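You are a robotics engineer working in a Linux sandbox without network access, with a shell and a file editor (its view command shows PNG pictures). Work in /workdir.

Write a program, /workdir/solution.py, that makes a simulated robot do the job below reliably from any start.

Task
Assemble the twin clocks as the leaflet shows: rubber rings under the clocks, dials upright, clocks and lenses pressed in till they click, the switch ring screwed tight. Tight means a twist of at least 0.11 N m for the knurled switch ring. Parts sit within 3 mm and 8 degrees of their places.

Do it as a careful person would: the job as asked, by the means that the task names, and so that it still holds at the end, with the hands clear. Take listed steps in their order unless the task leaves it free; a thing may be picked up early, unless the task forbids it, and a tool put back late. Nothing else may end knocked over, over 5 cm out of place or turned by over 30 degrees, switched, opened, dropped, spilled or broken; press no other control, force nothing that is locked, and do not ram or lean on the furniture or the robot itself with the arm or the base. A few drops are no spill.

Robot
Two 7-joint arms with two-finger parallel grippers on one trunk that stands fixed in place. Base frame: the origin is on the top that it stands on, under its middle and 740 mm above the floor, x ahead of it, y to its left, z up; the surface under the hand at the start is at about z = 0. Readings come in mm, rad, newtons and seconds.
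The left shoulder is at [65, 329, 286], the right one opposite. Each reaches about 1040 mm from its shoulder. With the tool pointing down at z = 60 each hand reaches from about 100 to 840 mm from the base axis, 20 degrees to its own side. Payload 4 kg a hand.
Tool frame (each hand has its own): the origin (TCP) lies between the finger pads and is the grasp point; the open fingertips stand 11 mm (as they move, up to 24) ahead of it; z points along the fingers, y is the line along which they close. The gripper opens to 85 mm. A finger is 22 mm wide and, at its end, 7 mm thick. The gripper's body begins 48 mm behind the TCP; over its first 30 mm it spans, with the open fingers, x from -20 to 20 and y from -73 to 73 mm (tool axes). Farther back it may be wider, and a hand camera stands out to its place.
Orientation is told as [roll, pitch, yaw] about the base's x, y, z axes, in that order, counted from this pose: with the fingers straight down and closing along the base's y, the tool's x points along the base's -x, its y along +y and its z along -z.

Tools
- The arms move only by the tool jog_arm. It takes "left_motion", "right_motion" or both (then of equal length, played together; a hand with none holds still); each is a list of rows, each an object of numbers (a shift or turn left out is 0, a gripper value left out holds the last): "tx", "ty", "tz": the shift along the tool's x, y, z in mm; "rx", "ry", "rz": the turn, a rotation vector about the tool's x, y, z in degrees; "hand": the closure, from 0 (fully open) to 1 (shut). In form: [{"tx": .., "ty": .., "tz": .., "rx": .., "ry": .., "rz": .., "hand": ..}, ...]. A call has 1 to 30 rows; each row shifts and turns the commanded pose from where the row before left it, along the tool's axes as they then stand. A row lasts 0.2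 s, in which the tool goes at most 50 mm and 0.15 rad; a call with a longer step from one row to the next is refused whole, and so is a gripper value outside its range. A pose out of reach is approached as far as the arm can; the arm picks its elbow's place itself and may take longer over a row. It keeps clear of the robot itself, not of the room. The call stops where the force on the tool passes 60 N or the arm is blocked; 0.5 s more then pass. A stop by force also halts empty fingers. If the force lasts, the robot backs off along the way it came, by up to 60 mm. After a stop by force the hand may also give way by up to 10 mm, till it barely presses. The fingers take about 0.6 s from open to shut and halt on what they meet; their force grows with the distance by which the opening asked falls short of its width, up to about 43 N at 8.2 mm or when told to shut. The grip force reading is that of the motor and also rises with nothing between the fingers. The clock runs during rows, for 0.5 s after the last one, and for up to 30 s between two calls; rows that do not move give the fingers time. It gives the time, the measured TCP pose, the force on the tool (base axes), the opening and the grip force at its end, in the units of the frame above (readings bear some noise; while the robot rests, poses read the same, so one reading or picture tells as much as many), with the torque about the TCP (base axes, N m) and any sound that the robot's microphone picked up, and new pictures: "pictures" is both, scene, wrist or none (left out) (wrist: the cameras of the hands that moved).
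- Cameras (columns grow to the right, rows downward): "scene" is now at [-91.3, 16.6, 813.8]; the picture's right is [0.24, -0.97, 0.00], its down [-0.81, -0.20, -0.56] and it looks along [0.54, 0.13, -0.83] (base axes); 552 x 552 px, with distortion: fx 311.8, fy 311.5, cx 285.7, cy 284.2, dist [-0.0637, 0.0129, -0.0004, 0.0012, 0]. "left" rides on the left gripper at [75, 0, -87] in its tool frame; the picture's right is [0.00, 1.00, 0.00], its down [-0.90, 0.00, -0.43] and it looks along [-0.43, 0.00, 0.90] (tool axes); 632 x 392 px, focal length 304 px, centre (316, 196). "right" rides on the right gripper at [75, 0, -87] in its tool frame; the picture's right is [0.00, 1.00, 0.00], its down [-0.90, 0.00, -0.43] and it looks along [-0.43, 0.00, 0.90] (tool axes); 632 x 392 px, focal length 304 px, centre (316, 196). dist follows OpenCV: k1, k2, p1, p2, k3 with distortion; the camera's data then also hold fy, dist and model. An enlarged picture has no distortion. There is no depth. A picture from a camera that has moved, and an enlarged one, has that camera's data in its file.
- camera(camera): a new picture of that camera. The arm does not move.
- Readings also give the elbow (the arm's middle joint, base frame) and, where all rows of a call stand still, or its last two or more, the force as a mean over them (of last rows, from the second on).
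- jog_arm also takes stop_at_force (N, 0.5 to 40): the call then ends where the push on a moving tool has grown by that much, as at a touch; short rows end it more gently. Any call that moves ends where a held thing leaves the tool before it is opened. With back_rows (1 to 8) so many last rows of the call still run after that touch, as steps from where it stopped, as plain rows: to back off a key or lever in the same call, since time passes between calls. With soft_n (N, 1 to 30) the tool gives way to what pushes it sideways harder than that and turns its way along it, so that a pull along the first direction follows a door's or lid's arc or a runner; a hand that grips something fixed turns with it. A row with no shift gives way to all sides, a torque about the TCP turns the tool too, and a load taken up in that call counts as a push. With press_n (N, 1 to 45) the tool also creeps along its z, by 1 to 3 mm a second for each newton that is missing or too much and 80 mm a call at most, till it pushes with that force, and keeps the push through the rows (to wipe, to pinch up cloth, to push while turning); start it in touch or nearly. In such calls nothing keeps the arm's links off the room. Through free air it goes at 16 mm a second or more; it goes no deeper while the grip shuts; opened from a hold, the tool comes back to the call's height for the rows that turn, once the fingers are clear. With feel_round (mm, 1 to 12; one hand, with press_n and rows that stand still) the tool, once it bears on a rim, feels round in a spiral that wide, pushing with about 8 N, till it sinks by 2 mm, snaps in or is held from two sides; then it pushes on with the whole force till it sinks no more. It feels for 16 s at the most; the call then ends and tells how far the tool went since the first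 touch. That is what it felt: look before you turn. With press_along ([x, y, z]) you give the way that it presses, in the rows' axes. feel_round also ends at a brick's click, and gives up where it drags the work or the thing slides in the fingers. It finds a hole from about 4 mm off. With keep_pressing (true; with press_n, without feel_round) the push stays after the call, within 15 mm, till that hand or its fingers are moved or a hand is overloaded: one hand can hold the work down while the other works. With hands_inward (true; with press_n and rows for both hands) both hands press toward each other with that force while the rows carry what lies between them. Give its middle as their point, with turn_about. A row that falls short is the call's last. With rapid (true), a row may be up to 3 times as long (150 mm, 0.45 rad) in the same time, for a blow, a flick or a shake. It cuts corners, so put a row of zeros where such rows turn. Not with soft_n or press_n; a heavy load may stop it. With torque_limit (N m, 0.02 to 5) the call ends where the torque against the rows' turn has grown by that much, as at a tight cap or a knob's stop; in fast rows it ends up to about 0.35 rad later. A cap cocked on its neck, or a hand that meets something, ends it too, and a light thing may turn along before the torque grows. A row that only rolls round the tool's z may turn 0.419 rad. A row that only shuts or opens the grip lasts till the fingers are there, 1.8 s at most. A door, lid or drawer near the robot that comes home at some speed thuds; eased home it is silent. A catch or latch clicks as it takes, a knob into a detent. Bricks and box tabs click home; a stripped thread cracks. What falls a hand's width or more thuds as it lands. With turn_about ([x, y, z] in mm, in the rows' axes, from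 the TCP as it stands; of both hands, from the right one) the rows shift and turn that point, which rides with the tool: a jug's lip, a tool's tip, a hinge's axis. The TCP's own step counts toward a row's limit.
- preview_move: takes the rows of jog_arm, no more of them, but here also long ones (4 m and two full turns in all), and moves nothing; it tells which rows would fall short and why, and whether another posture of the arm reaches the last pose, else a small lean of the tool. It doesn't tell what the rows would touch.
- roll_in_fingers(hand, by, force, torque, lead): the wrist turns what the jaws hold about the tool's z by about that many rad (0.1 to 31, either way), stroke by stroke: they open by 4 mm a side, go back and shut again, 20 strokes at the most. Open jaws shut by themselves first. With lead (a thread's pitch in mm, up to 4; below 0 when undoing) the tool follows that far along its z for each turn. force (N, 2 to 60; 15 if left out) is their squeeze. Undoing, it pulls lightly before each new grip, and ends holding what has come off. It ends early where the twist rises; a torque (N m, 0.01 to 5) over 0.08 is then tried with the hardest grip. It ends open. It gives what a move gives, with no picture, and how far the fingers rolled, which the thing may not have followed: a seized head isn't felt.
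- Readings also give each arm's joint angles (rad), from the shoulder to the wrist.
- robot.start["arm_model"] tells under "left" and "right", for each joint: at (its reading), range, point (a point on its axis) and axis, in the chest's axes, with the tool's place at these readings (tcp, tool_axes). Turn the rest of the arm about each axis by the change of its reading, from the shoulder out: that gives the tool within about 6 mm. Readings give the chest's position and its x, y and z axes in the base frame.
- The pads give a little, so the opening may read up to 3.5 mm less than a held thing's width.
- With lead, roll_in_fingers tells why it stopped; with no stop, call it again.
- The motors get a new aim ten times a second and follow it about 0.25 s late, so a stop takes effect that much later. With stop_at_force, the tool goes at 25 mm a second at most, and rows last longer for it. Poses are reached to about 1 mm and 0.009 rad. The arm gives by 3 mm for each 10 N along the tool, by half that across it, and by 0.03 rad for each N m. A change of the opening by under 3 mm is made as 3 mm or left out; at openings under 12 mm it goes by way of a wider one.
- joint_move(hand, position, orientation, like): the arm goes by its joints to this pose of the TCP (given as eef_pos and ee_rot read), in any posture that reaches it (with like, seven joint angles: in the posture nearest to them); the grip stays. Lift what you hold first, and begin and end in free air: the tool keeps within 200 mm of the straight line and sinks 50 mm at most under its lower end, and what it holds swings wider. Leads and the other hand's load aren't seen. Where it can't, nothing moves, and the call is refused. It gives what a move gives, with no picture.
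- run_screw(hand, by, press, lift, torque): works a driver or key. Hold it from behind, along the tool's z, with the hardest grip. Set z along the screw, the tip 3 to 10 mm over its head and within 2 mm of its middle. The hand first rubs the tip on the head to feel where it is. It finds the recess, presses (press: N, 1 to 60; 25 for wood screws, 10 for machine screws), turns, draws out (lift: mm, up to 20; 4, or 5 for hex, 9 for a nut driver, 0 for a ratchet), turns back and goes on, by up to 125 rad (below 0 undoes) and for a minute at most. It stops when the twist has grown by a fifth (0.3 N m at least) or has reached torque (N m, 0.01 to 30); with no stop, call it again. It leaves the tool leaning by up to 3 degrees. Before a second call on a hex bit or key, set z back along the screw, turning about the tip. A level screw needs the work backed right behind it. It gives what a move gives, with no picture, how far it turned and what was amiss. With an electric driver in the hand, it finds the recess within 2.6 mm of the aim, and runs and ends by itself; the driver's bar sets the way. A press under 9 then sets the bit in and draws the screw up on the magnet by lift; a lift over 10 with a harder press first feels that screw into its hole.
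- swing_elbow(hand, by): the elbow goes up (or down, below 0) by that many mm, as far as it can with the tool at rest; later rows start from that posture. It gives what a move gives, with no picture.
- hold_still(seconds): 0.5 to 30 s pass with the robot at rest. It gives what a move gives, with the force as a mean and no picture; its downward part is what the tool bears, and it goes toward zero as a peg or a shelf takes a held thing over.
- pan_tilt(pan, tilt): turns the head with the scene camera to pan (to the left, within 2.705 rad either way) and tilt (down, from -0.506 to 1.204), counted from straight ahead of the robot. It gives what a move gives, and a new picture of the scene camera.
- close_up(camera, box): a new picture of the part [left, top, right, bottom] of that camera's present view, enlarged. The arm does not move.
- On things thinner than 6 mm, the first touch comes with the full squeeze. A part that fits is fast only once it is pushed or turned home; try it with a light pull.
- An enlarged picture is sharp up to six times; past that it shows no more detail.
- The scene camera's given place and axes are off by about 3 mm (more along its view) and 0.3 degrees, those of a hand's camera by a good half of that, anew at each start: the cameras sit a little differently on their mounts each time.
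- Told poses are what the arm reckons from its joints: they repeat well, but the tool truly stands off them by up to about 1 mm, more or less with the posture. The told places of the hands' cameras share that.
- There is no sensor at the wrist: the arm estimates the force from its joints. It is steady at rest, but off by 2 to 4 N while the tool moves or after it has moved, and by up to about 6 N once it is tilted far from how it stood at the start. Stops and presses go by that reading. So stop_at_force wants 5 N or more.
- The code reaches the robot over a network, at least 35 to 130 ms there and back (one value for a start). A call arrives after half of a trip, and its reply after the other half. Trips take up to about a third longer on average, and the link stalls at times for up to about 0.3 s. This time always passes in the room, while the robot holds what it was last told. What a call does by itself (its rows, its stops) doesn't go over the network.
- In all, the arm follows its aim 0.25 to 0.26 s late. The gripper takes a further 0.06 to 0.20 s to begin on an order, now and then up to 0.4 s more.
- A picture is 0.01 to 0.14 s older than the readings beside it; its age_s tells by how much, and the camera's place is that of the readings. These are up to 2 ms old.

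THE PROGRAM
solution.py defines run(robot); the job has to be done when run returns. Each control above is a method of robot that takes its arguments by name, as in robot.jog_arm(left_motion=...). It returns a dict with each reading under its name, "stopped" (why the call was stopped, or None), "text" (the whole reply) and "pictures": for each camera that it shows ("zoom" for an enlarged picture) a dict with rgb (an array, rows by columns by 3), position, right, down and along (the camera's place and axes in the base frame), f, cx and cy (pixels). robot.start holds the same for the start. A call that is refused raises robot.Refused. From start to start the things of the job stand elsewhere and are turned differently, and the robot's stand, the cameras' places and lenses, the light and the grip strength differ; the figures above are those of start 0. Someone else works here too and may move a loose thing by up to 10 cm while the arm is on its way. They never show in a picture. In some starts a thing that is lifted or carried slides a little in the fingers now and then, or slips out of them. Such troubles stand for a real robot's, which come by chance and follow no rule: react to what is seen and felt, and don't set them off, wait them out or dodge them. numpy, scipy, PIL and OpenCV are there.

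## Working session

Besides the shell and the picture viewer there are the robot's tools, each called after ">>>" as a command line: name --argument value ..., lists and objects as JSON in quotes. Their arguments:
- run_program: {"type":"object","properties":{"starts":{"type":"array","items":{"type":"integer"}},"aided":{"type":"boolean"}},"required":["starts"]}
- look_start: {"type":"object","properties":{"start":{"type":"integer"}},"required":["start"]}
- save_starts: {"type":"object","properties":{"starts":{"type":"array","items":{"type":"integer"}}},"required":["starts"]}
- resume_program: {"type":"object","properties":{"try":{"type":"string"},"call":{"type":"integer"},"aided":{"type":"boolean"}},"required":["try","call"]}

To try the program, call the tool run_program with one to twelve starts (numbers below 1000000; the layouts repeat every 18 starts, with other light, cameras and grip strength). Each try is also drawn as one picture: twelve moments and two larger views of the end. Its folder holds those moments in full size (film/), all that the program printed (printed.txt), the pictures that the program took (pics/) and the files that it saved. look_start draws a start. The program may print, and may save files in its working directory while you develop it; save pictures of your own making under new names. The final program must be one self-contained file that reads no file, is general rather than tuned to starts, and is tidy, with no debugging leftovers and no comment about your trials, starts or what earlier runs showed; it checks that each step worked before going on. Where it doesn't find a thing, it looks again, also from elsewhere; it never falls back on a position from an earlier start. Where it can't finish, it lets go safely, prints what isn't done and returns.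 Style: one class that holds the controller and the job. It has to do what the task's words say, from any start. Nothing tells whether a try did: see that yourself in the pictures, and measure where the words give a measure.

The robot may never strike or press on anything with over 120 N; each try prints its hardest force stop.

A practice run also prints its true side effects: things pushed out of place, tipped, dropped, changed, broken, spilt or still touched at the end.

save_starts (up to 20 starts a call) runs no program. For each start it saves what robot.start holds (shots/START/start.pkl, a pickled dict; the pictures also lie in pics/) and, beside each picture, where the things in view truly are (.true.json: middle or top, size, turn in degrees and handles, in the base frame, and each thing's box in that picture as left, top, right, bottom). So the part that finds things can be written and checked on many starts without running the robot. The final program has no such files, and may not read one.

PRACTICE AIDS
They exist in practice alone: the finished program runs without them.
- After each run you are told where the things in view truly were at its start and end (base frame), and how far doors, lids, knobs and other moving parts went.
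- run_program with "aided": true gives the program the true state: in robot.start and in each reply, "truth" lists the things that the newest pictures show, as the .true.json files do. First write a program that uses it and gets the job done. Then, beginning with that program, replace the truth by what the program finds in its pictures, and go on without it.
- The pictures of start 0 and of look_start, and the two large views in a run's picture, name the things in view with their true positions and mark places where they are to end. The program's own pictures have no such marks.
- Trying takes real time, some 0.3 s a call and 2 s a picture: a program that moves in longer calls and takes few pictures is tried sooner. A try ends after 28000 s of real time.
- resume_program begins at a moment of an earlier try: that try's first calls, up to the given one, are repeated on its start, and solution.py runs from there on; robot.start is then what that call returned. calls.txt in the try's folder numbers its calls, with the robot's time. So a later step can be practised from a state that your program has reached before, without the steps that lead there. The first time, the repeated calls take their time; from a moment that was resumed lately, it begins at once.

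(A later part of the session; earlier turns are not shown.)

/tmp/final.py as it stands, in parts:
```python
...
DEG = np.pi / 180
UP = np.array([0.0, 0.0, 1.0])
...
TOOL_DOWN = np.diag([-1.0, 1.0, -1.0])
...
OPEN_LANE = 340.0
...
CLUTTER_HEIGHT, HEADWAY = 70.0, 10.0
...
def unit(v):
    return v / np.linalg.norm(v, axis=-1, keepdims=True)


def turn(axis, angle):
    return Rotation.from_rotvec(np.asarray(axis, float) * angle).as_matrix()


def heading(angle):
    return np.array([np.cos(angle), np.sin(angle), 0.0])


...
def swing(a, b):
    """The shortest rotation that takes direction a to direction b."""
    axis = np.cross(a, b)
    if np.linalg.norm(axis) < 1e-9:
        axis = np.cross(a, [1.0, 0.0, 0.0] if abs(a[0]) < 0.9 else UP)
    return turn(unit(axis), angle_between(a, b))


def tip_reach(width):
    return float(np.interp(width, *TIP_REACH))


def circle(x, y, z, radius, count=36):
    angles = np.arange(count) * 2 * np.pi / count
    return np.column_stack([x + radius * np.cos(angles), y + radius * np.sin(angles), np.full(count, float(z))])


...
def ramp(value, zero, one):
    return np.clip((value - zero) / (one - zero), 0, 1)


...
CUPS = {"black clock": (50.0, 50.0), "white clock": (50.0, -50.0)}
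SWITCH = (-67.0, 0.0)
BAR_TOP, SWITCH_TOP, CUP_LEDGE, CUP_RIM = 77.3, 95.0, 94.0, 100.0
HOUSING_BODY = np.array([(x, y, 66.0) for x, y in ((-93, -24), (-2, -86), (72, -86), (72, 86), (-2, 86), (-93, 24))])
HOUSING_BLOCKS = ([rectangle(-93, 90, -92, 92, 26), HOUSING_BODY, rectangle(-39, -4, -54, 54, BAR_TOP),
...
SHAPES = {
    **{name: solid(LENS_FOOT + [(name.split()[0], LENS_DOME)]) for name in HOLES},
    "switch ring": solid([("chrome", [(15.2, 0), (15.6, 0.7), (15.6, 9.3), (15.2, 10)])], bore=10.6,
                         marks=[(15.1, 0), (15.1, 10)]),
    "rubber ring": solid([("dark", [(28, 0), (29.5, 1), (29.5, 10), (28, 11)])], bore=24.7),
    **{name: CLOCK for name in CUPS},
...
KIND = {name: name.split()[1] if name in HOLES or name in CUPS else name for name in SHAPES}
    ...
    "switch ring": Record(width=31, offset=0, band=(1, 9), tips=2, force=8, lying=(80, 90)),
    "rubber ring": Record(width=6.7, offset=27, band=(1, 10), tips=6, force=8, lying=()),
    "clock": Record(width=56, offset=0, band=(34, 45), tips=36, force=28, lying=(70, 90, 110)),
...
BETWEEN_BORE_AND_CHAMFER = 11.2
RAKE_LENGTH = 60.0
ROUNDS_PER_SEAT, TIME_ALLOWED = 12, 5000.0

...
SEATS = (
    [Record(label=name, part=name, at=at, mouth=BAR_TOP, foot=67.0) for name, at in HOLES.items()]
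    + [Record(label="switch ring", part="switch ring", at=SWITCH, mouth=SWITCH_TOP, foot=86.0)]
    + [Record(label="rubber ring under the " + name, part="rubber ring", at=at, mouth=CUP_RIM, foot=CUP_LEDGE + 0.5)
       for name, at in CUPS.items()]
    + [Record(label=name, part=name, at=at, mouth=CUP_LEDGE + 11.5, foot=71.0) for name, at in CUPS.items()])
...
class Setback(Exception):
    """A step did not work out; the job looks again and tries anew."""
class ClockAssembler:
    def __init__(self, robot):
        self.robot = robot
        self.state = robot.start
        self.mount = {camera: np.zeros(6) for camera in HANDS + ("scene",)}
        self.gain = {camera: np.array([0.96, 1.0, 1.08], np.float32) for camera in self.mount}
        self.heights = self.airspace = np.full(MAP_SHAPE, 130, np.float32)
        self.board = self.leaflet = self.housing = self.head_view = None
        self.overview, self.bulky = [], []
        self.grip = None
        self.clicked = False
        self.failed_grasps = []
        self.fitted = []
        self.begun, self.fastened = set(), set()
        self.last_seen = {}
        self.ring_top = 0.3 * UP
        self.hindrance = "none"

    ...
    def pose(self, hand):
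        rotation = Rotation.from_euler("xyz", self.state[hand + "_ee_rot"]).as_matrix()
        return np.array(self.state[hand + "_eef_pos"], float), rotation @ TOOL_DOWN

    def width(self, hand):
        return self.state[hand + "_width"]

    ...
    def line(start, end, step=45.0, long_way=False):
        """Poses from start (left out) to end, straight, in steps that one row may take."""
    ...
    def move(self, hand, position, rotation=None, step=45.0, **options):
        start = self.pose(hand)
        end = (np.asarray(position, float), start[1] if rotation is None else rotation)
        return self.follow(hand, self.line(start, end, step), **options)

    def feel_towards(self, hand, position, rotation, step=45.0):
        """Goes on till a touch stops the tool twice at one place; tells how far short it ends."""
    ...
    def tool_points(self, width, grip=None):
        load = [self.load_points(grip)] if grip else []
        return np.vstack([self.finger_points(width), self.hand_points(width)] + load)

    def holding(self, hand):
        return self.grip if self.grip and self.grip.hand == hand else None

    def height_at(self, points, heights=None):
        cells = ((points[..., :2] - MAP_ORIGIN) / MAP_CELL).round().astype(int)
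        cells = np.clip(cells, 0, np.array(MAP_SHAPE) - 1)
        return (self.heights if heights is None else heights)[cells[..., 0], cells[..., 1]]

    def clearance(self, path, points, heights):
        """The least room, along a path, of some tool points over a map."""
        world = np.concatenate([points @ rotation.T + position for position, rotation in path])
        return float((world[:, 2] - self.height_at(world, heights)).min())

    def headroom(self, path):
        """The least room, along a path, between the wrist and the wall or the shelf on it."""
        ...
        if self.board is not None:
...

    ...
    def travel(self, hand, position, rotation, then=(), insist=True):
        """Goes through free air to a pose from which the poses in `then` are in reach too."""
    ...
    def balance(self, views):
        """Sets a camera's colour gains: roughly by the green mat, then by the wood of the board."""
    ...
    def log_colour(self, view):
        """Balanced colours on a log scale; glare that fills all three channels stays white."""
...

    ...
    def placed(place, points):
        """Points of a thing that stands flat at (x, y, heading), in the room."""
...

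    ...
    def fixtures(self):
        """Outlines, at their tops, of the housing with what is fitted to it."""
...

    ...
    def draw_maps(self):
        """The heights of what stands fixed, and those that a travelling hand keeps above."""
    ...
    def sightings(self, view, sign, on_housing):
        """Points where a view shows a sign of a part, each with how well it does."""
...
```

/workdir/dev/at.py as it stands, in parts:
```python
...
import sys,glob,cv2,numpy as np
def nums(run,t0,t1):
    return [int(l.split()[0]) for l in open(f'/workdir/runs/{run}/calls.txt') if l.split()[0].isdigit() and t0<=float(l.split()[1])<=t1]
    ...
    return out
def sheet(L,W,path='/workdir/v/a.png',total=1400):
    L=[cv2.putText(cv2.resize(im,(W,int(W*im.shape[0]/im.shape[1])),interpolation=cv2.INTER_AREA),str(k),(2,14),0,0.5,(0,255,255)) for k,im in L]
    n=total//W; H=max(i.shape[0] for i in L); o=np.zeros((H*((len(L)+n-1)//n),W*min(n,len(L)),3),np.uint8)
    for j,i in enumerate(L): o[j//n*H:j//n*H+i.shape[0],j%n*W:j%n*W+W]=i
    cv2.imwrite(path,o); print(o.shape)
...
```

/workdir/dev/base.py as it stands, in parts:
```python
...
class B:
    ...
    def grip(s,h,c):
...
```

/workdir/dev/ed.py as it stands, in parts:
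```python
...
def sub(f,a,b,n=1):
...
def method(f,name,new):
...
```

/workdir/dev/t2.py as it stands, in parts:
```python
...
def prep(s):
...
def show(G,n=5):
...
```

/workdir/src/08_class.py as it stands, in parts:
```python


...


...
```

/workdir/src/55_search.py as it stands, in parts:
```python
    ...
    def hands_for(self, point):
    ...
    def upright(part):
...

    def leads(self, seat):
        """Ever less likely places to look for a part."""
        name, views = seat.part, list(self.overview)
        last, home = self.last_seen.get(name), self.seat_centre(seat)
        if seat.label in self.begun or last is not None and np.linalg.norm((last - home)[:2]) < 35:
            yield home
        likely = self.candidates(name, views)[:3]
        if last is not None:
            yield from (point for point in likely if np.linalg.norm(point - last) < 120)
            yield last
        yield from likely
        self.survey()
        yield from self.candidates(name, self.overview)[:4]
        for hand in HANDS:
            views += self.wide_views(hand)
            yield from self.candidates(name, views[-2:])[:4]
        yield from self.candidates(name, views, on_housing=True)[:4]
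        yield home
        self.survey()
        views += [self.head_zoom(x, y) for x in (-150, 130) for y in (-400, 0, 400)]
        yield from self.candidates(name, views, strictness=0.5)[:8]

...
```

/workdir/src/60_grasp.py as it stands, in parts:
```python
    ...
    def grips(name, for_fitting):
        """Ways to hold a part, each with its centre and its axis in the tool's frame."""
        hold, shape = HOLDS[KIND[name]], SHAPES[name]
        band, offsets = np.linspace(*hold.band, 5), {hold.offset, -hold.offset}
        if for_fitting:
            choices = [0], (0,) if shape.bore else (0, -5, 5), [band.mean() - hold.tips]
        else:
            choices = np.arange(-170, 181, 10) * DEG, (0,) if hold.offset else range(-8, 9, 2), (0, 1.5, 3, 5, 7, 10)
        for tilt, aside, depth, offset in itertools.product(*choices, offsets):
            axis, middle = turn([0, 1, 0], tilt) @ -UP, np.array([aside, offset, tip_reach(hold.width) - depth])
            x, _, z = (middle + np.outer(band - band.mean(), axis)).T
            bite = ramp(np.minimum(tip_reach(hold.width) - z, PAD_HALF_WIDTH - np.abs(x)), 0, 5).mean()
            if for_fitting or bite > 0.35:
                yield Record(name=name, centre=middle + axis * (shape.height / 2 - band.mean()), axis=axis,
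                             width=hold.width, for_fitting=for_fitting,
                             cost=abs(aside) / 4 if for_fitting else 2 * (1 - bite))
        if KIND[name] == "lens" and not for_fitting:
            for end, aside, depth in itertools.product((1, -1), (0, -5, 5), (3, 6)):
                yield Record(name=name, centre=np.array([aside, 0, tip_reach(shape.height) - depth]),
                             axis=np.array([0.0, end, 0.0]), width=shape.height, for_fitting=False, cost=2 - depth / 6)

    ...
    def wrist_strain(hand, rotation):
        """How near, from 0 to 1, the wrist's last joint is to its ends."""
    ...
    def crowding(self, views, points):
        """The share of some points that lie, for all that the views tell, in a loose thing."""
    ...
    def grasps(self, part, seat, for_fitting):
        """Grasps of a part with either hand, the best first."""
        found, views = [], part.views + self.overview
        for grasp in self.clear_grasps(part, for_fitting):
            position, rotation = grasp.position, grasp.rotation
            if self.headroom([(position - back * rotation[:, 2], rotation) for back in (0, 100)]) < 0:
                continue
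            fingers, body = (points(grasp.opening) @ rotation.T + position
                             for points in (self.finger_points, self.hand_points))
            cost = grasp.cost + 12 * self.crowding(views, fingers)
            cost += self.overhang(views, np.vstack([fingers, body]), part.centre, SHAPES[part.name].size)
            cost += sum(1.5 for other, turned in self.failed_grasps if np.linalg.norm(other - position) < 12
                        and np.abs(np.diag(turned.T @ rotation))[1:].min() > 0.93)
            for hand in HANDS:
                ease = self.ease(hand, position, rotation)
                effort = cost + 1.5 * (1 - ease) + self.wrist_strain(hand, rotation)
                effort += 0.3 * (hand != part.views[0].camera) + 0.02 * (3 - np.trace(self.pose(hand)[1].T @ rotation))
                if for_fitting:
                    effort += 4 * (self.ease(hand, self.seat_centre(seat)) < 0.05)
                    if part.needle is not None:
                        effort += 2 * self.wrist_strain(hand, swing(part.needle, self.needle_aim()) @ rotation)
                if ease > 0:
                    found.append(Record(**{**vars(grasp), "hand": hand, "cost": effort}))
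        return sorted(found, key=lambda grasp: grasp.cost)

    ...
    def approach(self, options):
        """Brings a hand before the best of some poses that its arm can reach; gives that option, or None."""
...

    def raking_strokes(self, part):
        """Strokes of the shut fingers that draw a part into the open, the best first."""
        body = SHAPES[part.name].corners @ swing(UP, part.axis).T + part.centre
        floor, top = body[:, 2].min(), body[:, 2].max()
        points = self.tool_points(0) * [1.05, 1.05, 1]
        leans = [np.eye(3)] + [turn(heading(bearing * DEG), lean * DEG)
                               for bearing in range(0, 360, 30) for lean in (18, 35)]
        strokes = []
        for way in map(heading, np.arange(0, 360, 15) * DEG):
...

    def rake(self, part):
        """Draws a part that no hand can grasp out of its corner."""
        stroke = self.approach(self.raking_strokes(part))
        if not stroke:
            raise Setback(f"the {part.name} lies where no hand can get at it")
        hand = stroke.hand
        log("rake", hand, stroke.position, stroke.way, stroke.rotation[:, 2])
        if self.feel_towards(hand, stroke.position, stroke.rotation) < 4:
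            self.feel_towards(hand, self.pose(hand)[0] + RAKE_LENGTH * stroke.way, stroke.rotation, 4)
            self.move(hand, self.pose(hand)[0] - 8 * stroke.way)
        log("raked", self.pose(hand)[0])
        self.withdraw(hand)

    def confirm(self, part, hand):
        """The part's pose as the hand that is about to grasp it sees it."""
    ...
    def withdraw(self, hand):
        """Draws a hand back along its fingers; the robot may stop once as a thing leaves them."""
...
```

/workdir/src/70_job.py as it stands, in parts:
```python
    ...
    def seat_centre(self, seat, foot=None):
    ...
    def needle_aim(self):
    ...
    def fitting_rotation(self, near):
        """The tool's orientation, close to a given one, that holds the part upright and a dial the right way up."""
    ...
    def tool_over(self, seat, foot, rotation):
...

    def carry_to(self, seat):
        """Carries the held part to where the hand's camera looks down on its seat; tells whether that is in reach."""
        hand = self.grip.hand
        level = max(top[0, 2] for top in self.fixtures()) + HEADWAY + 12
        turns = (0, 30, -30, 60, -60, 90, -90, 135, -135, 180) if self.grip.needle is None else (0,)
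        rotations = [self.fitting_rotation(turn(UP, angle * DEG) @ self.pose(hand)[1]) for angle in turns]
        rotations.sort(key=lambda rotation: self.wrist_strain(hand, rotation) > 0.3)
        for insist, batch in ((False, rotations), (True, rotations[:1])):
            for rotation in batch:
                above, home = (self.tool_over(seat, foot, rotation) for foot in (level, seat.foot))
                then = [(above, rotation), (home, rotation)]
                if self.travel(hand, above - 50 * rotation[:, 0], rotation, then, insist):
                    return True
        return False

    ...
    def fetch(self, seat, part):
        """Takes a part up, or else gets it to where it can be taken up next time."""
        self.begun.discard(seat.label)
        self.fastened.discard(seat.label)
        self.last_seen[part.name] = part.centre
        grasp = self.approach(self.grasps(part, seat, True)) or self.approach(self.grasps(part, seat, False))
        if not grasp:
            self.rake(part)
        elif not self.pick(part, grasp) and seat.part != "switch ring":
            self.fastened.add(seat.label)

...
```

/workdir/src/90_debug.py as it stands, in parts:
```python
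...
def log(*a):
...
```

```bash
cd /workdir/dev && python - <<'E'
s=open('at.py').read()
a=s.index('def nums'); b=s.index('def sheet')
s=s[:a]+'''def zooms(run,t0,t1):
    T=[float(l.split()[1]) for l in open(f'/workdir/runs/{run}/calls.txt') if l.strip().endswith('close_up')]
    F=sorted(glob.glob(f'/workdir/runs/{run}/pics/*_zoom.png'),key=lambda f:int(f.split('/')[-1].split('_')[0]))
    return [(t,f) for t,f in zip(T,F) if t0<=t<=t1]
def ims(run,t0,t1,kind='hand'):
    out=[]
    for t,f in zooms(run,t0,t1):
        im=cv2.imread(f)
        if (im.shape[0]==im.shape[1])==(kind=='head') or kind=='all': out.append((f.split('/')[-1].split('_')[0]+' %ds'%t,im))
    return out
'''+s[b:]
open('at.py','w').write(s)
E
python - <<'E'
from at import *
L=ims('033_start301',586,625)[:4]+ims('033_start304',666,681)[:2]+ims('033_start307',1278,1302)[:3]+ims('033_start307',1858,1950)[:3]
sheet(L,350)
E
```

```text
(651, 1400, 3)
```

View /workdir/v/a.png

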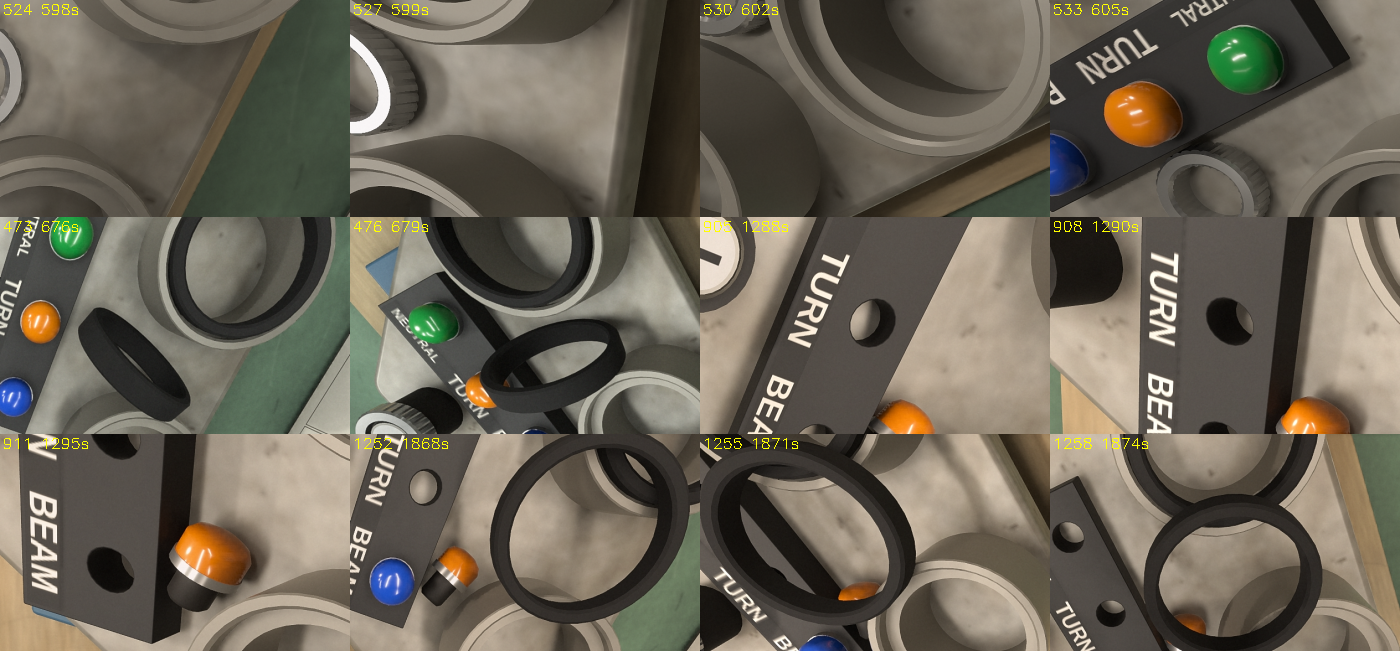

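```bash
cd /workdir/dev && cat > t8.py <<'E'
from at import *
cases=[('033_start301',552,586),('033_start304',632,666),('033_start307',1825,1858),('033_start307',1250,1278)]
L=[]
for run,t0,t1 in cases:
    H=[(t,f) for t,f in zooms(run,t0,t1+14) if cv2.imread(f).shape[0]==cv2.imread(f).shape[1]]
    a=[f for t,f in H if t<t1][:2]; b=[f for t,f in H if t>=t1][:2]
    print(run,[x[-13:] for x in a+b], cv2.imread(a[0]).shape)
    A,B=(cv2.imread(x[0]) for x in (a,b))
    d=np.log(cv2.GaussianBlur(B,None,1.2)+12.)-np.log(cv2.GaussianBlur(A,None,1.2)+12.)
    L+=[(run[-3:],B),('d',np.clip(128+d*400,0,255).astype(np.uint8))]
sheet(L,350)
E
python t8.py
```

```text
033_start301 ['/495_zoom.png', '/496_zoom.png', '/520_zoom.png', '/521_zoom.png'] (552, 552, 3)
033_start304 ['/441_zoom.png', '/442_zoom.png', '/469_zoom.png', '/470_zoom.png'] (552, 552, 3)
033_start307 ['1221_zoom.png', '1222_zoom.png', '1248_zoom.png', '1249_zoom.png'] (552, 552, 3)Traceback (most recent call last):
  File "/workdir/dev/t8.py", line 7, in <module>
    print(run,[x[-13:] for x in a+b], cv2.imread(a[0]).shape)
                                                 ~^^^
IndexError: list index out of range
```

View /workdir/v/a.png

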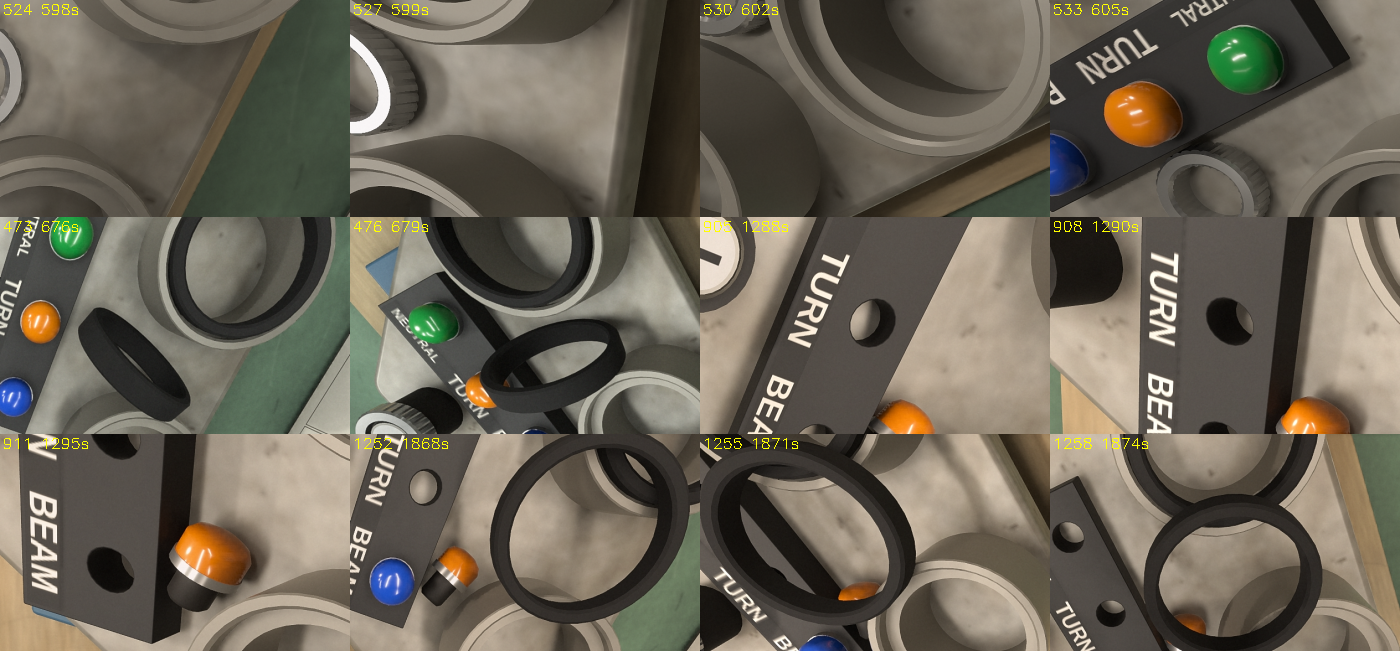

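```bash
cd /workdir/dev && sed -i "s/('033_start307',1250,1278)/('033_start307',1225,1278)/" t8.py && python t8.py
```

```text
033_start301 ['/495_zoom.png', '/496_zoom.png', '/520_zoom.png', '/521_zoom.png'] (552, 552, 3)
033_start304 ['/441_zoom.png', '/442_zoom.png', '/469_zoom.png', '/470_zoom.png'] (552, 552, 3)
033_start307 ['1221_zoom.png', '1222_zoom.png', '1248_zoom.png', '1249_zoom.png'] (552, 552, 3)
033_start307 ['/875_zoom.png', '/876_zoom.png', '/901_zoom.png', '/902_zoom.png'] (552, 552, 3)
(700, 1400, 3)
```

View /workdir/v/a.png

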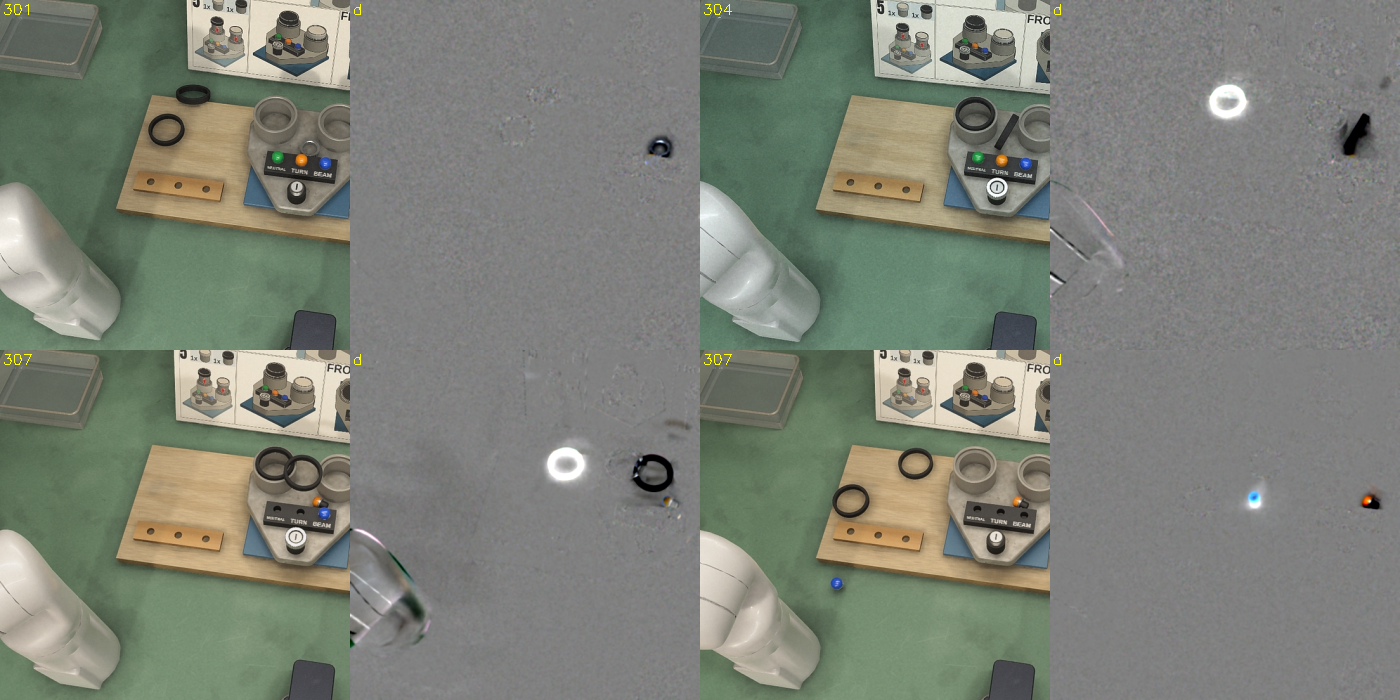

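```bash
cd /workdir && python - <<'E'
import sys
sys.path.insert(0,'/workdir/dev')
from ed import sub, method
sub('06_models.py','(x, y, 66.0) for','(x, y, 64.0) for')
sub('06_models.py','''SWITCH = (-67.0, 0.0)
''','''SWITCH, RECESS = (-67.0, 0.0), (20.0, 0.0)
''')
sub('06_models.py','force=8, lying=()),','force=8, lying=(60, 70)),')
sub('06_models.py','''RAKE_LENGTH = 60.0
''','''RAKE_LENGTHS = (60, 24, 10)
SKIRTING_RADIUS, SIGHTING_OFFSET = 140.0, 50.0
''')
method('10_motion.py','routes','''
    def round_the_housing(self, first, last, step, long_way):
        """Like a line, but bent so that what is carried does not hang over the housing's recesses."""
        path = self.line(first, last, 0.7 * step, long_way)
        start, end = (complex(*(position[:2] - self.housing[:2])) for position, _ in (first, last))
        shares = np.arange(1, len(path) + 1) / len(path)
        spots = start * (end / start) ** shares
        spots *= np.maximum(1, SKIRTING_RADIUS * np.sqrt(np.abs(np.sin(np.pi * shares))) / np.abs(spots))
        return [(np.r_[self.housing[:2] + [spot.real, spot.imag], position[2]], rotation)
                for spot, (position, rotation) in zip(spots, path)]

    def by_the_lane(self, first, last, step, long_way):
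        """Like a line, but along the open lane with the tool upright."""
        lane = [(np.r_[OPEN_LANE, p[1:]], swing(r[:, 2], -UP) @ r) for p, r in (first, last)]
        return self.line(first, lane[0], step) + self.line(*lane, step, long_way) + self.line(lane[1], last, step)

    def routes(self, hand, goal):
        """Ways through free air to a pose, the best first."""
        start, load = self.pose(hand), self.holding(hand)
        points = self.tool_points(self.width(hand), load)
        step = 30.0 if load else 45.0
        ways = [self.round_the_housing] * bool(load) + [self.line, self.by_the_lane]
        for way, long_way in itertools.product(ways, (False, True)):
            for level in (0, 130, 160, 195, 240, 300):
                first, last = ((np.r_[p[:2], max(p[2], level)], r) for p, r in (start, goal))
                across = way(first, last, step, long_way)
                if (self.clearance(across, points, self.airspace) >= HEADWAY
                        and self.headroom([first] + across) >= min(self.headroom([start]), 0) - 4):
                    rise = self.line(start, first, step) if first[0][2] > start[0][2] else []
                    sink = self.line(last, goal, step) if last[0][2] > goal[0][2] else []
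                    yield rise + across + sink
                    break
''')
method('70_job.py','carry_to','''
    def awkwardness(self, hand, seat, rotation):
        """A cost for fitting with the tool so turned: the wrist near its ends, or the part over the recesses."""
        waiting = self.seat_centre(seat) - SIGHTING_OFFSET * rotation[:, 0] - self.placed(self.housing, [*RECESS, 0])
        return 2 * self.wrist_strain(hand, rotation) + ramp(np.linalg.norm(waiting[:2]), 90, 30)

    def carry_to(self, seat):
        """Carries the held part to where the hand's camera looks down on its seat; tells whether that is in reach."""
        hand = self.grip.hand
        level = max(top[0, 2] for top in self.fixtures()) + HEADWAY + 12
        turns = (0, 30, -30, 60, -60, 90, -90, 135, -135, 180) if self.grip.needle is None else (0,)
        options = [(self.fitting_rotation(turn(UP, angle * DEG) @ self.pose(hand)[1]), angle) for angle in turns]
        options.sort(key=lambda option: self.awkwardness(hand, seat, option[0]) + abs(option[1]) / 400)
        for insist, batch in ((False, options), (True, options[:1])):
            for rotation, _ in batch:
                above, home = (self.tool_over(seat, foot, rotation) for foot in (level, seat.foot))
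                then = [(above, rotation), (home, rotation)]
                if self.travel(hand, above - SIGHTING_OFFSET * rotation[:, 0], rotation, then, insist):
                    return True
        return False
''')
sub('60_grasp.py','''                    if part.needle is not None:
                        effort += 2 * self.wrist_strain(hand, swing(part.needle, self.needle_aim()) @ rotation)
''','''                    if part.needle is not None:
                        effort += self.awkwardness(hand, seat, swing(part.needle, self.needle_aim()) @ rotation)
''')
sub('60_grasp.py','''        if KIND[name] == "lens" and not for_fitting:
            for end, aside, depth in itertools.product((1, -1), (0, -5, 5), (3, 6)):
                yield Record(name=name, centre=np.array([aside, 0, tip_reach(shape.height) - depth]),
''','''        if KIND[name] != "clock" and not for_fitting:
            for end, aside, depth in itertools.product((1, -1), (0, -5, 5), (3, 6)):
                yield Record(name=name, centre=np.array([aside, 0, tip_reach(shape.height) - depth + shape.bore]),
''')
method('60_grasp.py','raking_strokes','''
    def raking_tracks(self, part, body):
        """For each direction, the free stretch that brings a part most into the open, with a cost."""
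        floor, size = body[:, 2].min(), SHAPES[part.name].size
        core = body + 0.2 * (part.centre - body)
        for way in map(heading, np.arange(0, 360, 15) * DEG):
            tracks = []
            for length in RAKE_LENGTHS:
                track = np.outer(np.linspace(0, length, 7), way)
                if (self.height_at(core + track[2:, None]) <= floor + 3).all():
                    end = part.centre + track[-1]
                    around = np.vstack([end + circle(0, 0, 0, size + room) for room in (6, 14, 25)])
                    cost = (6 * (self.height_at(around) > floor + 3).mean() + 6 * self.crowding(self.overview, around)
                            - self.ease(self.hands_for(part.centre)[0], end) - length / 100
                            - abs(way @ part.axis) - way[0] * (part.centre[0] < OPEN_LANE))
                    tracks.append((cost, way, track))
            if tracks:
                yield min(tracks, key=lambda entry: entry[0])

    def raking_strokes(self, part):
        """Strokes of the shut fingers that draw a part into the open, the best first."""
        body = SHAPES[part.name].corners @ swing(UP, part.axis).T + part.centre
        floor, top = body[:, 2].min(), body[:, 2].max()
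        points, tips = self.tool_points(0) * [1.05, 1.05, 1], UP * tip_reach(0)
        leans = [np.eye(3)] + [turn(heading(bearing * DEG), lean * DEG)
                               for bearing in range(0, 360, 30) for lean in (18, 35)]
        strokes = []
        for cost, way, track in self.raking_tracks(part, body):
            aside = np.cross(UP, way)
            for lean, quarter, shift in itertools.product(leans, range(4), (0, -2, 2, -5, 5)):
                rotation = lean @ turn(UP, np.arctan2(way[1], way[0]) + quarter * np.pi / 2) @ TOOL_DOWN
                tool = points @ rotation.T
                position = part.centre + (shift - rotation @ tips @ aside) * aside
                position[2] = floor + 3 - tool[:, 2].min()
                low = (tool + position)[tool[:, 2] + position[2] < top + 2]
                position -= way * ((low @ way).max() - (body @ way).min() + 3)
                room = self.clearance([(position + step, rotation) for step in track], points, self.heights)
                if room > 1.2 and self.headroom([(position + track[-1], rotation)]) > 0:
                    effort = cost + abs(shift) / 10 + 2 * (1 + rotation[2, 2]) - 0.3 * (quarter % 2)
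                    strokes += [Record(hand=hand, position=position, rotation=rotation, opening=0, stretch=track[-1],
                                       cost=effort - 1.5 * ease + self.wrist_strain(hand, rotation))
                                for hand in HANDS for ease in [self.ease(hand, position, rotation)] if ease > 0]
        return sorted(strokes, key=lambda stroke: stroke.cost)
''')
method('60_grasp.py','rake','''
    def rake(self, part):
        """Draws a part that no hand can grasp out of its corner."""
        stroke = self.approach(self.raking_strokes(part))
        if not stroke:
            raise Setback(f"the {part.name} lies where no hand can get at it")
        hand, way = stroke.hand, unit(stroke.stretch)
        log("rake", hand, stroke.position, stroke.stretch, stroke.rotation[:, 2], stroke.rotation[:, 0])
        if self.feel_towards(hand, stroke.position, stroke.rotation) < 4:
            self.feel_towards(hand, self.pose(hand)[0] + stroke.stretch + 3 * way, stroke.rotation, 4)
            self.move(hand, self.pose(hand)[0] - 6 * way)
        log("raked", self.pose(hand)[0])
        self.withdraw(hand)
''')
sub('55_search.py','''    def leads(self, seat):''','''    def changes(self, name, near):
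        """Points where something has turned up since a part was last taken, on the ground and propped higher."""
        shape, found = SHAPES[name], []
        for before, now in zip(self.earlier_overview, self.overview):
            change = cv2.GaussianBlur(self.log_colour(now) - self.log_colour(before), None, 1.2)
            view = Record(**{**vars(now), "seen": (np.linalg.norm(change, axis=2) > 0.2).astype(np.float32)})
            spots = self.sightings(view, ("taken", (0, shape.size), [], min(shape.radius, shape.height / 2), 0), True)
            found += [spot for spot in spots if spot.score > 0.3]
        found.sort(key=lambda spot: np.linalg.norm(spot.point - near) / 400 - min(spot.score, 0.7))
        for spot in found[:3]:
            yield spot.point
            if spot.point[2] > 60:
                yield spot.point + 32 * unit(self.head_view.position - spot.point)

    def leads(self, seat):''')
sub('55_search.py','''            yield from (point for point in likely if np.linalg.norm(point - last) < 120)
            yield last
''','''            yield from (point for point in likely if np.linalg.norm(point - last) < 120)
            yield from self.changes(name, last)
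            yield last
''')
sub('08_class.py','self.overview, self.bulky = [], []','self.overview, self.earlier_overview, self.bulky = [], [], []')
sub('70_job.py','''        self.last_seen[part.name] = part.centre
''','''        self.last_seen[part.name], self.earlier_overview = part.centre, self.overview
''')
E
sh build.sh; python final.py /tmp/final.py; cat dev/off.py; head -30 dev/t2.py
```

```text
1927 lines; long: []
debug left: []
attrs never read: set()
import sys,pickle,glob,time,numpy as np,cv2
sys.path.insert(0,'/workdir/dev')
from show import sheet
np.set_printoptions(precision=2,suppress=True,linewidth=220)
exec(''.join(open(f).read() for f in sorted(glob.glob('/workdir/src/[0-8]*.py'))),globals())
HOUSING=housing_model()
def log(*a): pass
save=truly=log
class Fake: start={}
STARTS=(0,1,2,6,7,8,9,10,11,12,13,15,17)
def data(s):
    D=pickle.load(open(f'/workdir/data/{s}.pkl','rb'))
    for v in [v for k in ('scene','survey','housing_left','housing_right') for v in D[k]]+[v for t,vs in D['parts'] for v in vs]: v.aim=np.eye(3); v.seen=np.ones(v.image.shape[:2],np.float32)
    for v in D['survey']: v.seen[232:]=0
    return D
def dots(im,U,c=(255,0,0),r=1.0):
    im=np.ascontiguousarray(np.clip(im,0,255).astype(np.uint8))
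    for u in U:
        if np.abs(u).max()<5000: cv2.circle(im,(int(round(u[0]*16)),int(round(u[1]*16))),int(r*16),c,-1,cv2.LINE_AA,4)
    return im
def true(D,name): return [t for t in D['truth'] if name in t['name']]
NAME={'green lamp lens':'green lens','orange lamp lens':'orange lens','blue lamp lens':'blue lens','rubber mounting ring':'rubber ring','knurled switch ring':'switch ring','black speedometer':'black clock','white rev counter':'white clock'}
def calibrated(s):
    A=ClockAssembler(Fake); D=data(s); T=true(D,'housing')[0]; H=np.r_[T['centre'][:2],(T['yaw']+90)*DEG]
    for hand in HANDS:
        vs=D['housing_'+hand]; A.balance(vs)
        g,q=A.fit_flat(vs,HOUSING,H,(4,3,2,1.5,1,1),0.4,mount_slack=(2,2,2,.003,.003,.003))
    A.housing=g; A.balance(D['scene'][:1])
    for v in D['survey']+[v for t,vs in D['parts'] for v in vs]: A.remount(v,A.mount[v.camera])
    return A,D
def overlay(A,v,fit,size=200):
    sh=SHAPES[fit.name]; w=A.redrawn(v,fit.centre,sh.size*1.4,sh.size*2.8/size); fr=swing(UP,fit.axis)
    P,_=A.outline(sh,(w.position-fit.centre)@fr)
    return dots(w.image,A.project(w,P@fr.T+fit.centre),r=.7)
def benched(s):
    A,D=calibrated(s); full=D['scene'][0]; zs=D['scene'][1:]
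    h,_=A.spot_flat(zs,HOUSING,A.housing,30,A.housing[2]+np.arange(-6,7,3)*DEG,1.5)
    A.mount['scene'][:3]+=np.r_[A.housing[:2]-h[:2],0]@zs[0].told[1]
    for v in zs: A.remount(v,A.mount['scene'])
    h,q=A.fit_flat(zs,HOUSING,A.housing,(7,6,4,3,2,1.5),0.8,slack=(1e-3,1e-3,1e-5),mount_slack=(3,3,4,.005,.005,.005))
    A.remount(full,A.mount['scene'])
    A.board,sc=A.spot_flat([full],BOARD,[300,60],200,np.arange(-30,31,3)*DEG,4)
    A.board,qb=A.fit_flat(zs,BOARD,A.board,(10,7,5,3,2),1.0)
    A.leaflet,sl=A.spot_flat([full],LEAFLET,A.placed(A.board,[190,0,0]),200,A.board[2]+np.arange(-24,25,3)*DEG,4)
    A.leaflet,ql=A.fit_flat([full]+zs,LEAFLET,A.leaflet,(10,7,5,3),1.5)
    A.draw_maps(); A.q=(q,qb,ql)
    return A,D
from off import *
def log(*a): pass
def prep(s):
    A,D=benched(s); S=pickle.load(open(f'/workdir/shots/{s}/start.pkl','rb')); A.state=dict(S); A.overview=D['scene'][1:]
    return A,D
def show(G,n=5):
    for g in list(ClockAssembler.varied(G,n)):
        print('    ',g.hand[0],'%.2f'%g.cost,g.position.round(),'z',g.rotation[:,2],'x',g.rotation[:,0],g.opening,*( (g.grip.centre,g.grip.axis) if hasattr(g,'grip') else (g.way,)))
if __name__=='__main__':
  for s in map(int,sys.argv[1].split(',')):
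    A,D=prep(s)
    for t,vs in D['parts']:
        n=NAME[t['name']]
        if t['tilt']>3 or t['centre'][0]<160:
            f=A.settled(A.recognise(n,vs[:3],np.array(t['centre']),12)); f.views=vs; f.needle=None
            seat=[x for x in SEATS if x.part==n][0]
            print(s,n,t['centre'],f.centre,f.axis)
            for ff in (True,False):
                t0=time.time(); G=A.grasps(f,seat,ff); print('  ',ff,len(G),'%.1fs'%(time.time()-t0)); show(G,4)
                if G: break
            if not G or s==12 and 'orange' in n:
                t0=time.time(); G=A.raking_strokes(f); print('   rake',len(G),'%.1fs'%(time.time()-t0)); show(G,6)
```

```bash
cd /workdir/dev && sed -i 's/(g.way,)/(g.stretch,)/' t2.py && cat > t9.py <<'E'
from t2 import *
import json
from at import zooms
def hv(A,f):
    J=json.load(open(f[:-4]+'.json')); J['rgb']=cv2.imread(f)[...,::-1]; return A.view('scene',J)
A,D=prep(13); print(A.housing)
cases=[('033_start301',552,586,'switch ring',3,(299,67,80)),('033_start304',632,666,'rubber ring',5,(352,70,100)),('033_start307',1825,1858,'rubber ring',5,(348,46,70)),('033_start307',1225,1278,'orange lens',0,(319,29,80))]
for run,t0,t1,name,k,near in cases:
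    A.mount['scene']=np.zeros(6); A.fitted=SEATS[:k]; A.draw_maps()
    H=[(t,f) for t,f in zooms(run,t0,t1+14) if cv2.imread(f).shape[0]==cv2.imread(f).shape[1]]
    A.earlier_overview=[hv(A,f) for t,f in H if t<t1][:2]; A.overview=[hv(A,f) for t,f in H if t>=t1][:2]
    A.head_view=A.overview[0]; A.balance(A.overview)
    t=time.time(); print(run,name,[p.round() for p in A.changes(name,np.array(near,float))],round(time.time()-t,1))
for name,k,c,ax in [('switch ring',3,(13,-9,69),(0,0,1)),('switch ring',3,(15,0,69),(0,0,1)),('switch ring',3,(13,20,69),(0,0,-1)),('orange lens',1,(6,-27,73),(.25,.97,-.03)),('orange lens',1,(6,-5,73),(.25,.97,-.03)),('blue lens',2,(45,0,73),(.5,.86,0)),('blue lens',2,(5,45,76),(0,0,1)),('rubber ring',5,(32,3,92),(.55,.8,-.24)),('rubber ring',5,(35,4,108),(.1,0,1)),('rubber ring',5,(24,-7,88),(-.5,0.3,.8))]:
    A.fitted=SEATS[:k]; A.draw_maps()
    f=Record(name=name,centre=A.placed(A.housing,c),axis=unit(np.array(ax,float)),views=[D['parts'][0][1][0]],needle=None)
    seat=[x for x in SEATS if x.part==name][0]; print(name,c,ax)
    for ff in (True,False):
        t0=time.time(); G=A.grasps(f,seat,ff); print('  ',ff,len(G),'%.1fs'%(time.time()-t0)); show(G,1)
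        if G: break
    if not G:
        t0=time.time(); G=A.raking_strokes(f); print('   rake',len(G),'%.1fs'%(time.time()-t0)); show(G,3)
E
python t9.py
```

```text
[319.01  50.03   0.  ]
033_start301 switch ring [array([345.,  52.,  69.]), array([329.,  50.,  96.]), array([333.,  29.,  69.]), array([317.,  28.,  97.]), array([349.,  34.,  69.]), array([333.,  33.,  96.])] 0.2
033_start304 rubber ring [array([356.,  67.,  85.]), array([339.,  65., 112.]), array([345.,  74.,  73.]), array([329.,  71., 100.]), array([372.,  65.,  69.]), array([355.,  63.,  96.])] 0.3
033_start307 rubber ring [array([365.,  57.,  69.]), array([348.,  55.,  96.]), array([371.,  64.,  69.]), array([354.,  62.,  96.])] 0.2
033_start307 orange lens [array([316.,  15.,  85.]), array([300.,  15., 113.]), array([324.,  16.,  73.]), array([309.,  15., 101.])] 0.2
switch ring (13, -9, 69) (0, 0, 1)
   True 0 0.0s
   False 0 1.4s
   rake 104 0.7s
     l 6.49 [332.  67.  91.] z [ 0.  0. -1.] x [ 1. -0.  0.] 0 [ -0. -10.   0.]
     r 6.49 [332.  67.  91.] z [ 0.  0. -1.] x [ 1. -0.  0.] 0 [ -0. -10.   0.]
     l 6.51 [322.  10.  94.] z [ 0.29  0.5  -0.82] x [-0.17 -0.81 -0.55] 0 [2.59 9.66 0.  ]
switch ring (15, 0, 69) (0, 0, 1)
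   True 0 0.0s
   False 8 1.3s
     r 10.52 [330.  50.  91.] z [ 0.  0. -1.] x [ 1. -0.  0.] 39 [ 4.    0.   21.91] [ 0.  0. -1.]
switch ring (13, 20, 69) (0, 0, -1)
   True 0 0.0s
   False 0 1.5s
   rake 0 0.3s
orange lens (6, -27, 73) (0.25, 0.97, -0.03)
   True 0 0.0s
   False 0 1.5s
   rake 188 0.6s
     l 5.25 [325.  -4.  91.] z [ 0.  0. -1.] x [-0. -1.  0.] 0 [ 0. 24.  0.]
     r 5.25 [325.  -4.  91.] z [ 0.  0. -1.] x [0. 1. 0.] 0 [ 0. 24.  0.]
     l 5.35 [325. -11.  93.] z [ 0.    0.31 -0.95] x [-0.   -0.95 -0.31] 0 [ 0. 24.  0.]
orange lens (6, -5, 73) (0.25, 0.97, -0.03)
   True 0 0.0s
   False 0 1.6s
   rake 140 1.0s
     l 5.45 [325.  18.  91.] z [ 0.  0. -1.] x [-0. -1.  0.] 0 [ 0. 10.  0.]
     r 5.45 [325.  18.  91.] z [ 0.  0. -1.] x [0. 1. 0.] 0 [ 0. 10.  0.]
     l 5.55 [325.  11.  93.] z [ 0.    0.31 -0.95] x [-0.   -0.95 -0.31] 0 [ 0. 10.  0.]
blue lens (45, 0, 73) (0.5, 0.86, 0)
   True 0 0.0s
   False 0 1.6s
   rake 1336 0.9s
     l -3.07 [343.  50.  91.] z [ 0.  0. -1.] x [-0. -1.  0.] 0 [60.  0.  0.]
     r -3.07 [343.  50.  91.] z [ 0.  0. -1.] x [0. 1. 0.] 0 [60.  0.  0.]
     l -2.97 [349.  50.  92.] z [-0.31  0.   -0.95] x [-0. -1.  0.] 0 [60.  0.  0.]
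blue lens (5, 45, 76) (0, 0, 1)
   True 0 0.0s
   False 0 1.3s
   rake 54 0.4s
     l -1.47 [324.  71.  91.] z [ 0.  0. -1.] x [-0. -1.  0.] 0 [ 0. 60.  0.]
     r -1.47 [324.  71.  91.] z [ 0.  0. -1.] x [0. 1. 0.] 0 [ 0. 60.  0.]
     l -1.37 [324.  65.  93.] z [ 0.    0.31 -0.95] x [-0.   -0.95 -0.31] 0 [ 0. 60.  0.]
rubber ring (32, 3, 92) (0.55, 0.8, -0.24)
   True 0 0.0s
   False 296 0.8s
     r 5.14 [359.  53. 123.] z [ 0.57 -0.39 -0.72] x [ 0.46  0.88 -0.12] 23.7 [  0.   -27.    17.22] [0.98 0.   0.17]
rubber ring (35, 4, 108) (0.1, 0, 1)
   True 56 0.0s
     r 0.02 [337.  35. 134.] z [-0.1  0.  -1. ] x [-0.7   0.71  0.07] 23.7 [ 0.   27.   24.72] [ 0.  0. -1.]
rubber ring (24, -7, 88) (-0.5, 0.3, 0.8)
   True 4 0.0s
     r 0.44 [354.  52. 122.] z [ 0.51 -0.3  -0.81] x [ 0.1   0.95 -0.29] 23.7 [  0.   -27.    24.72] [ 0.  0. -1.]
```

```bash
cd /workdir && grep -E "^rake" runs/*/log.txt | cut -c1-200
```

```text
runs/021_start12/log.txt:rake right [ 20.2  268.49  29.7 ] [ 0.87 -0.5   0.  ] [-0.29  0.5  -0.82]
runs/021_start12/log.txt:raked [ 65.6 242.5  29.3]
```

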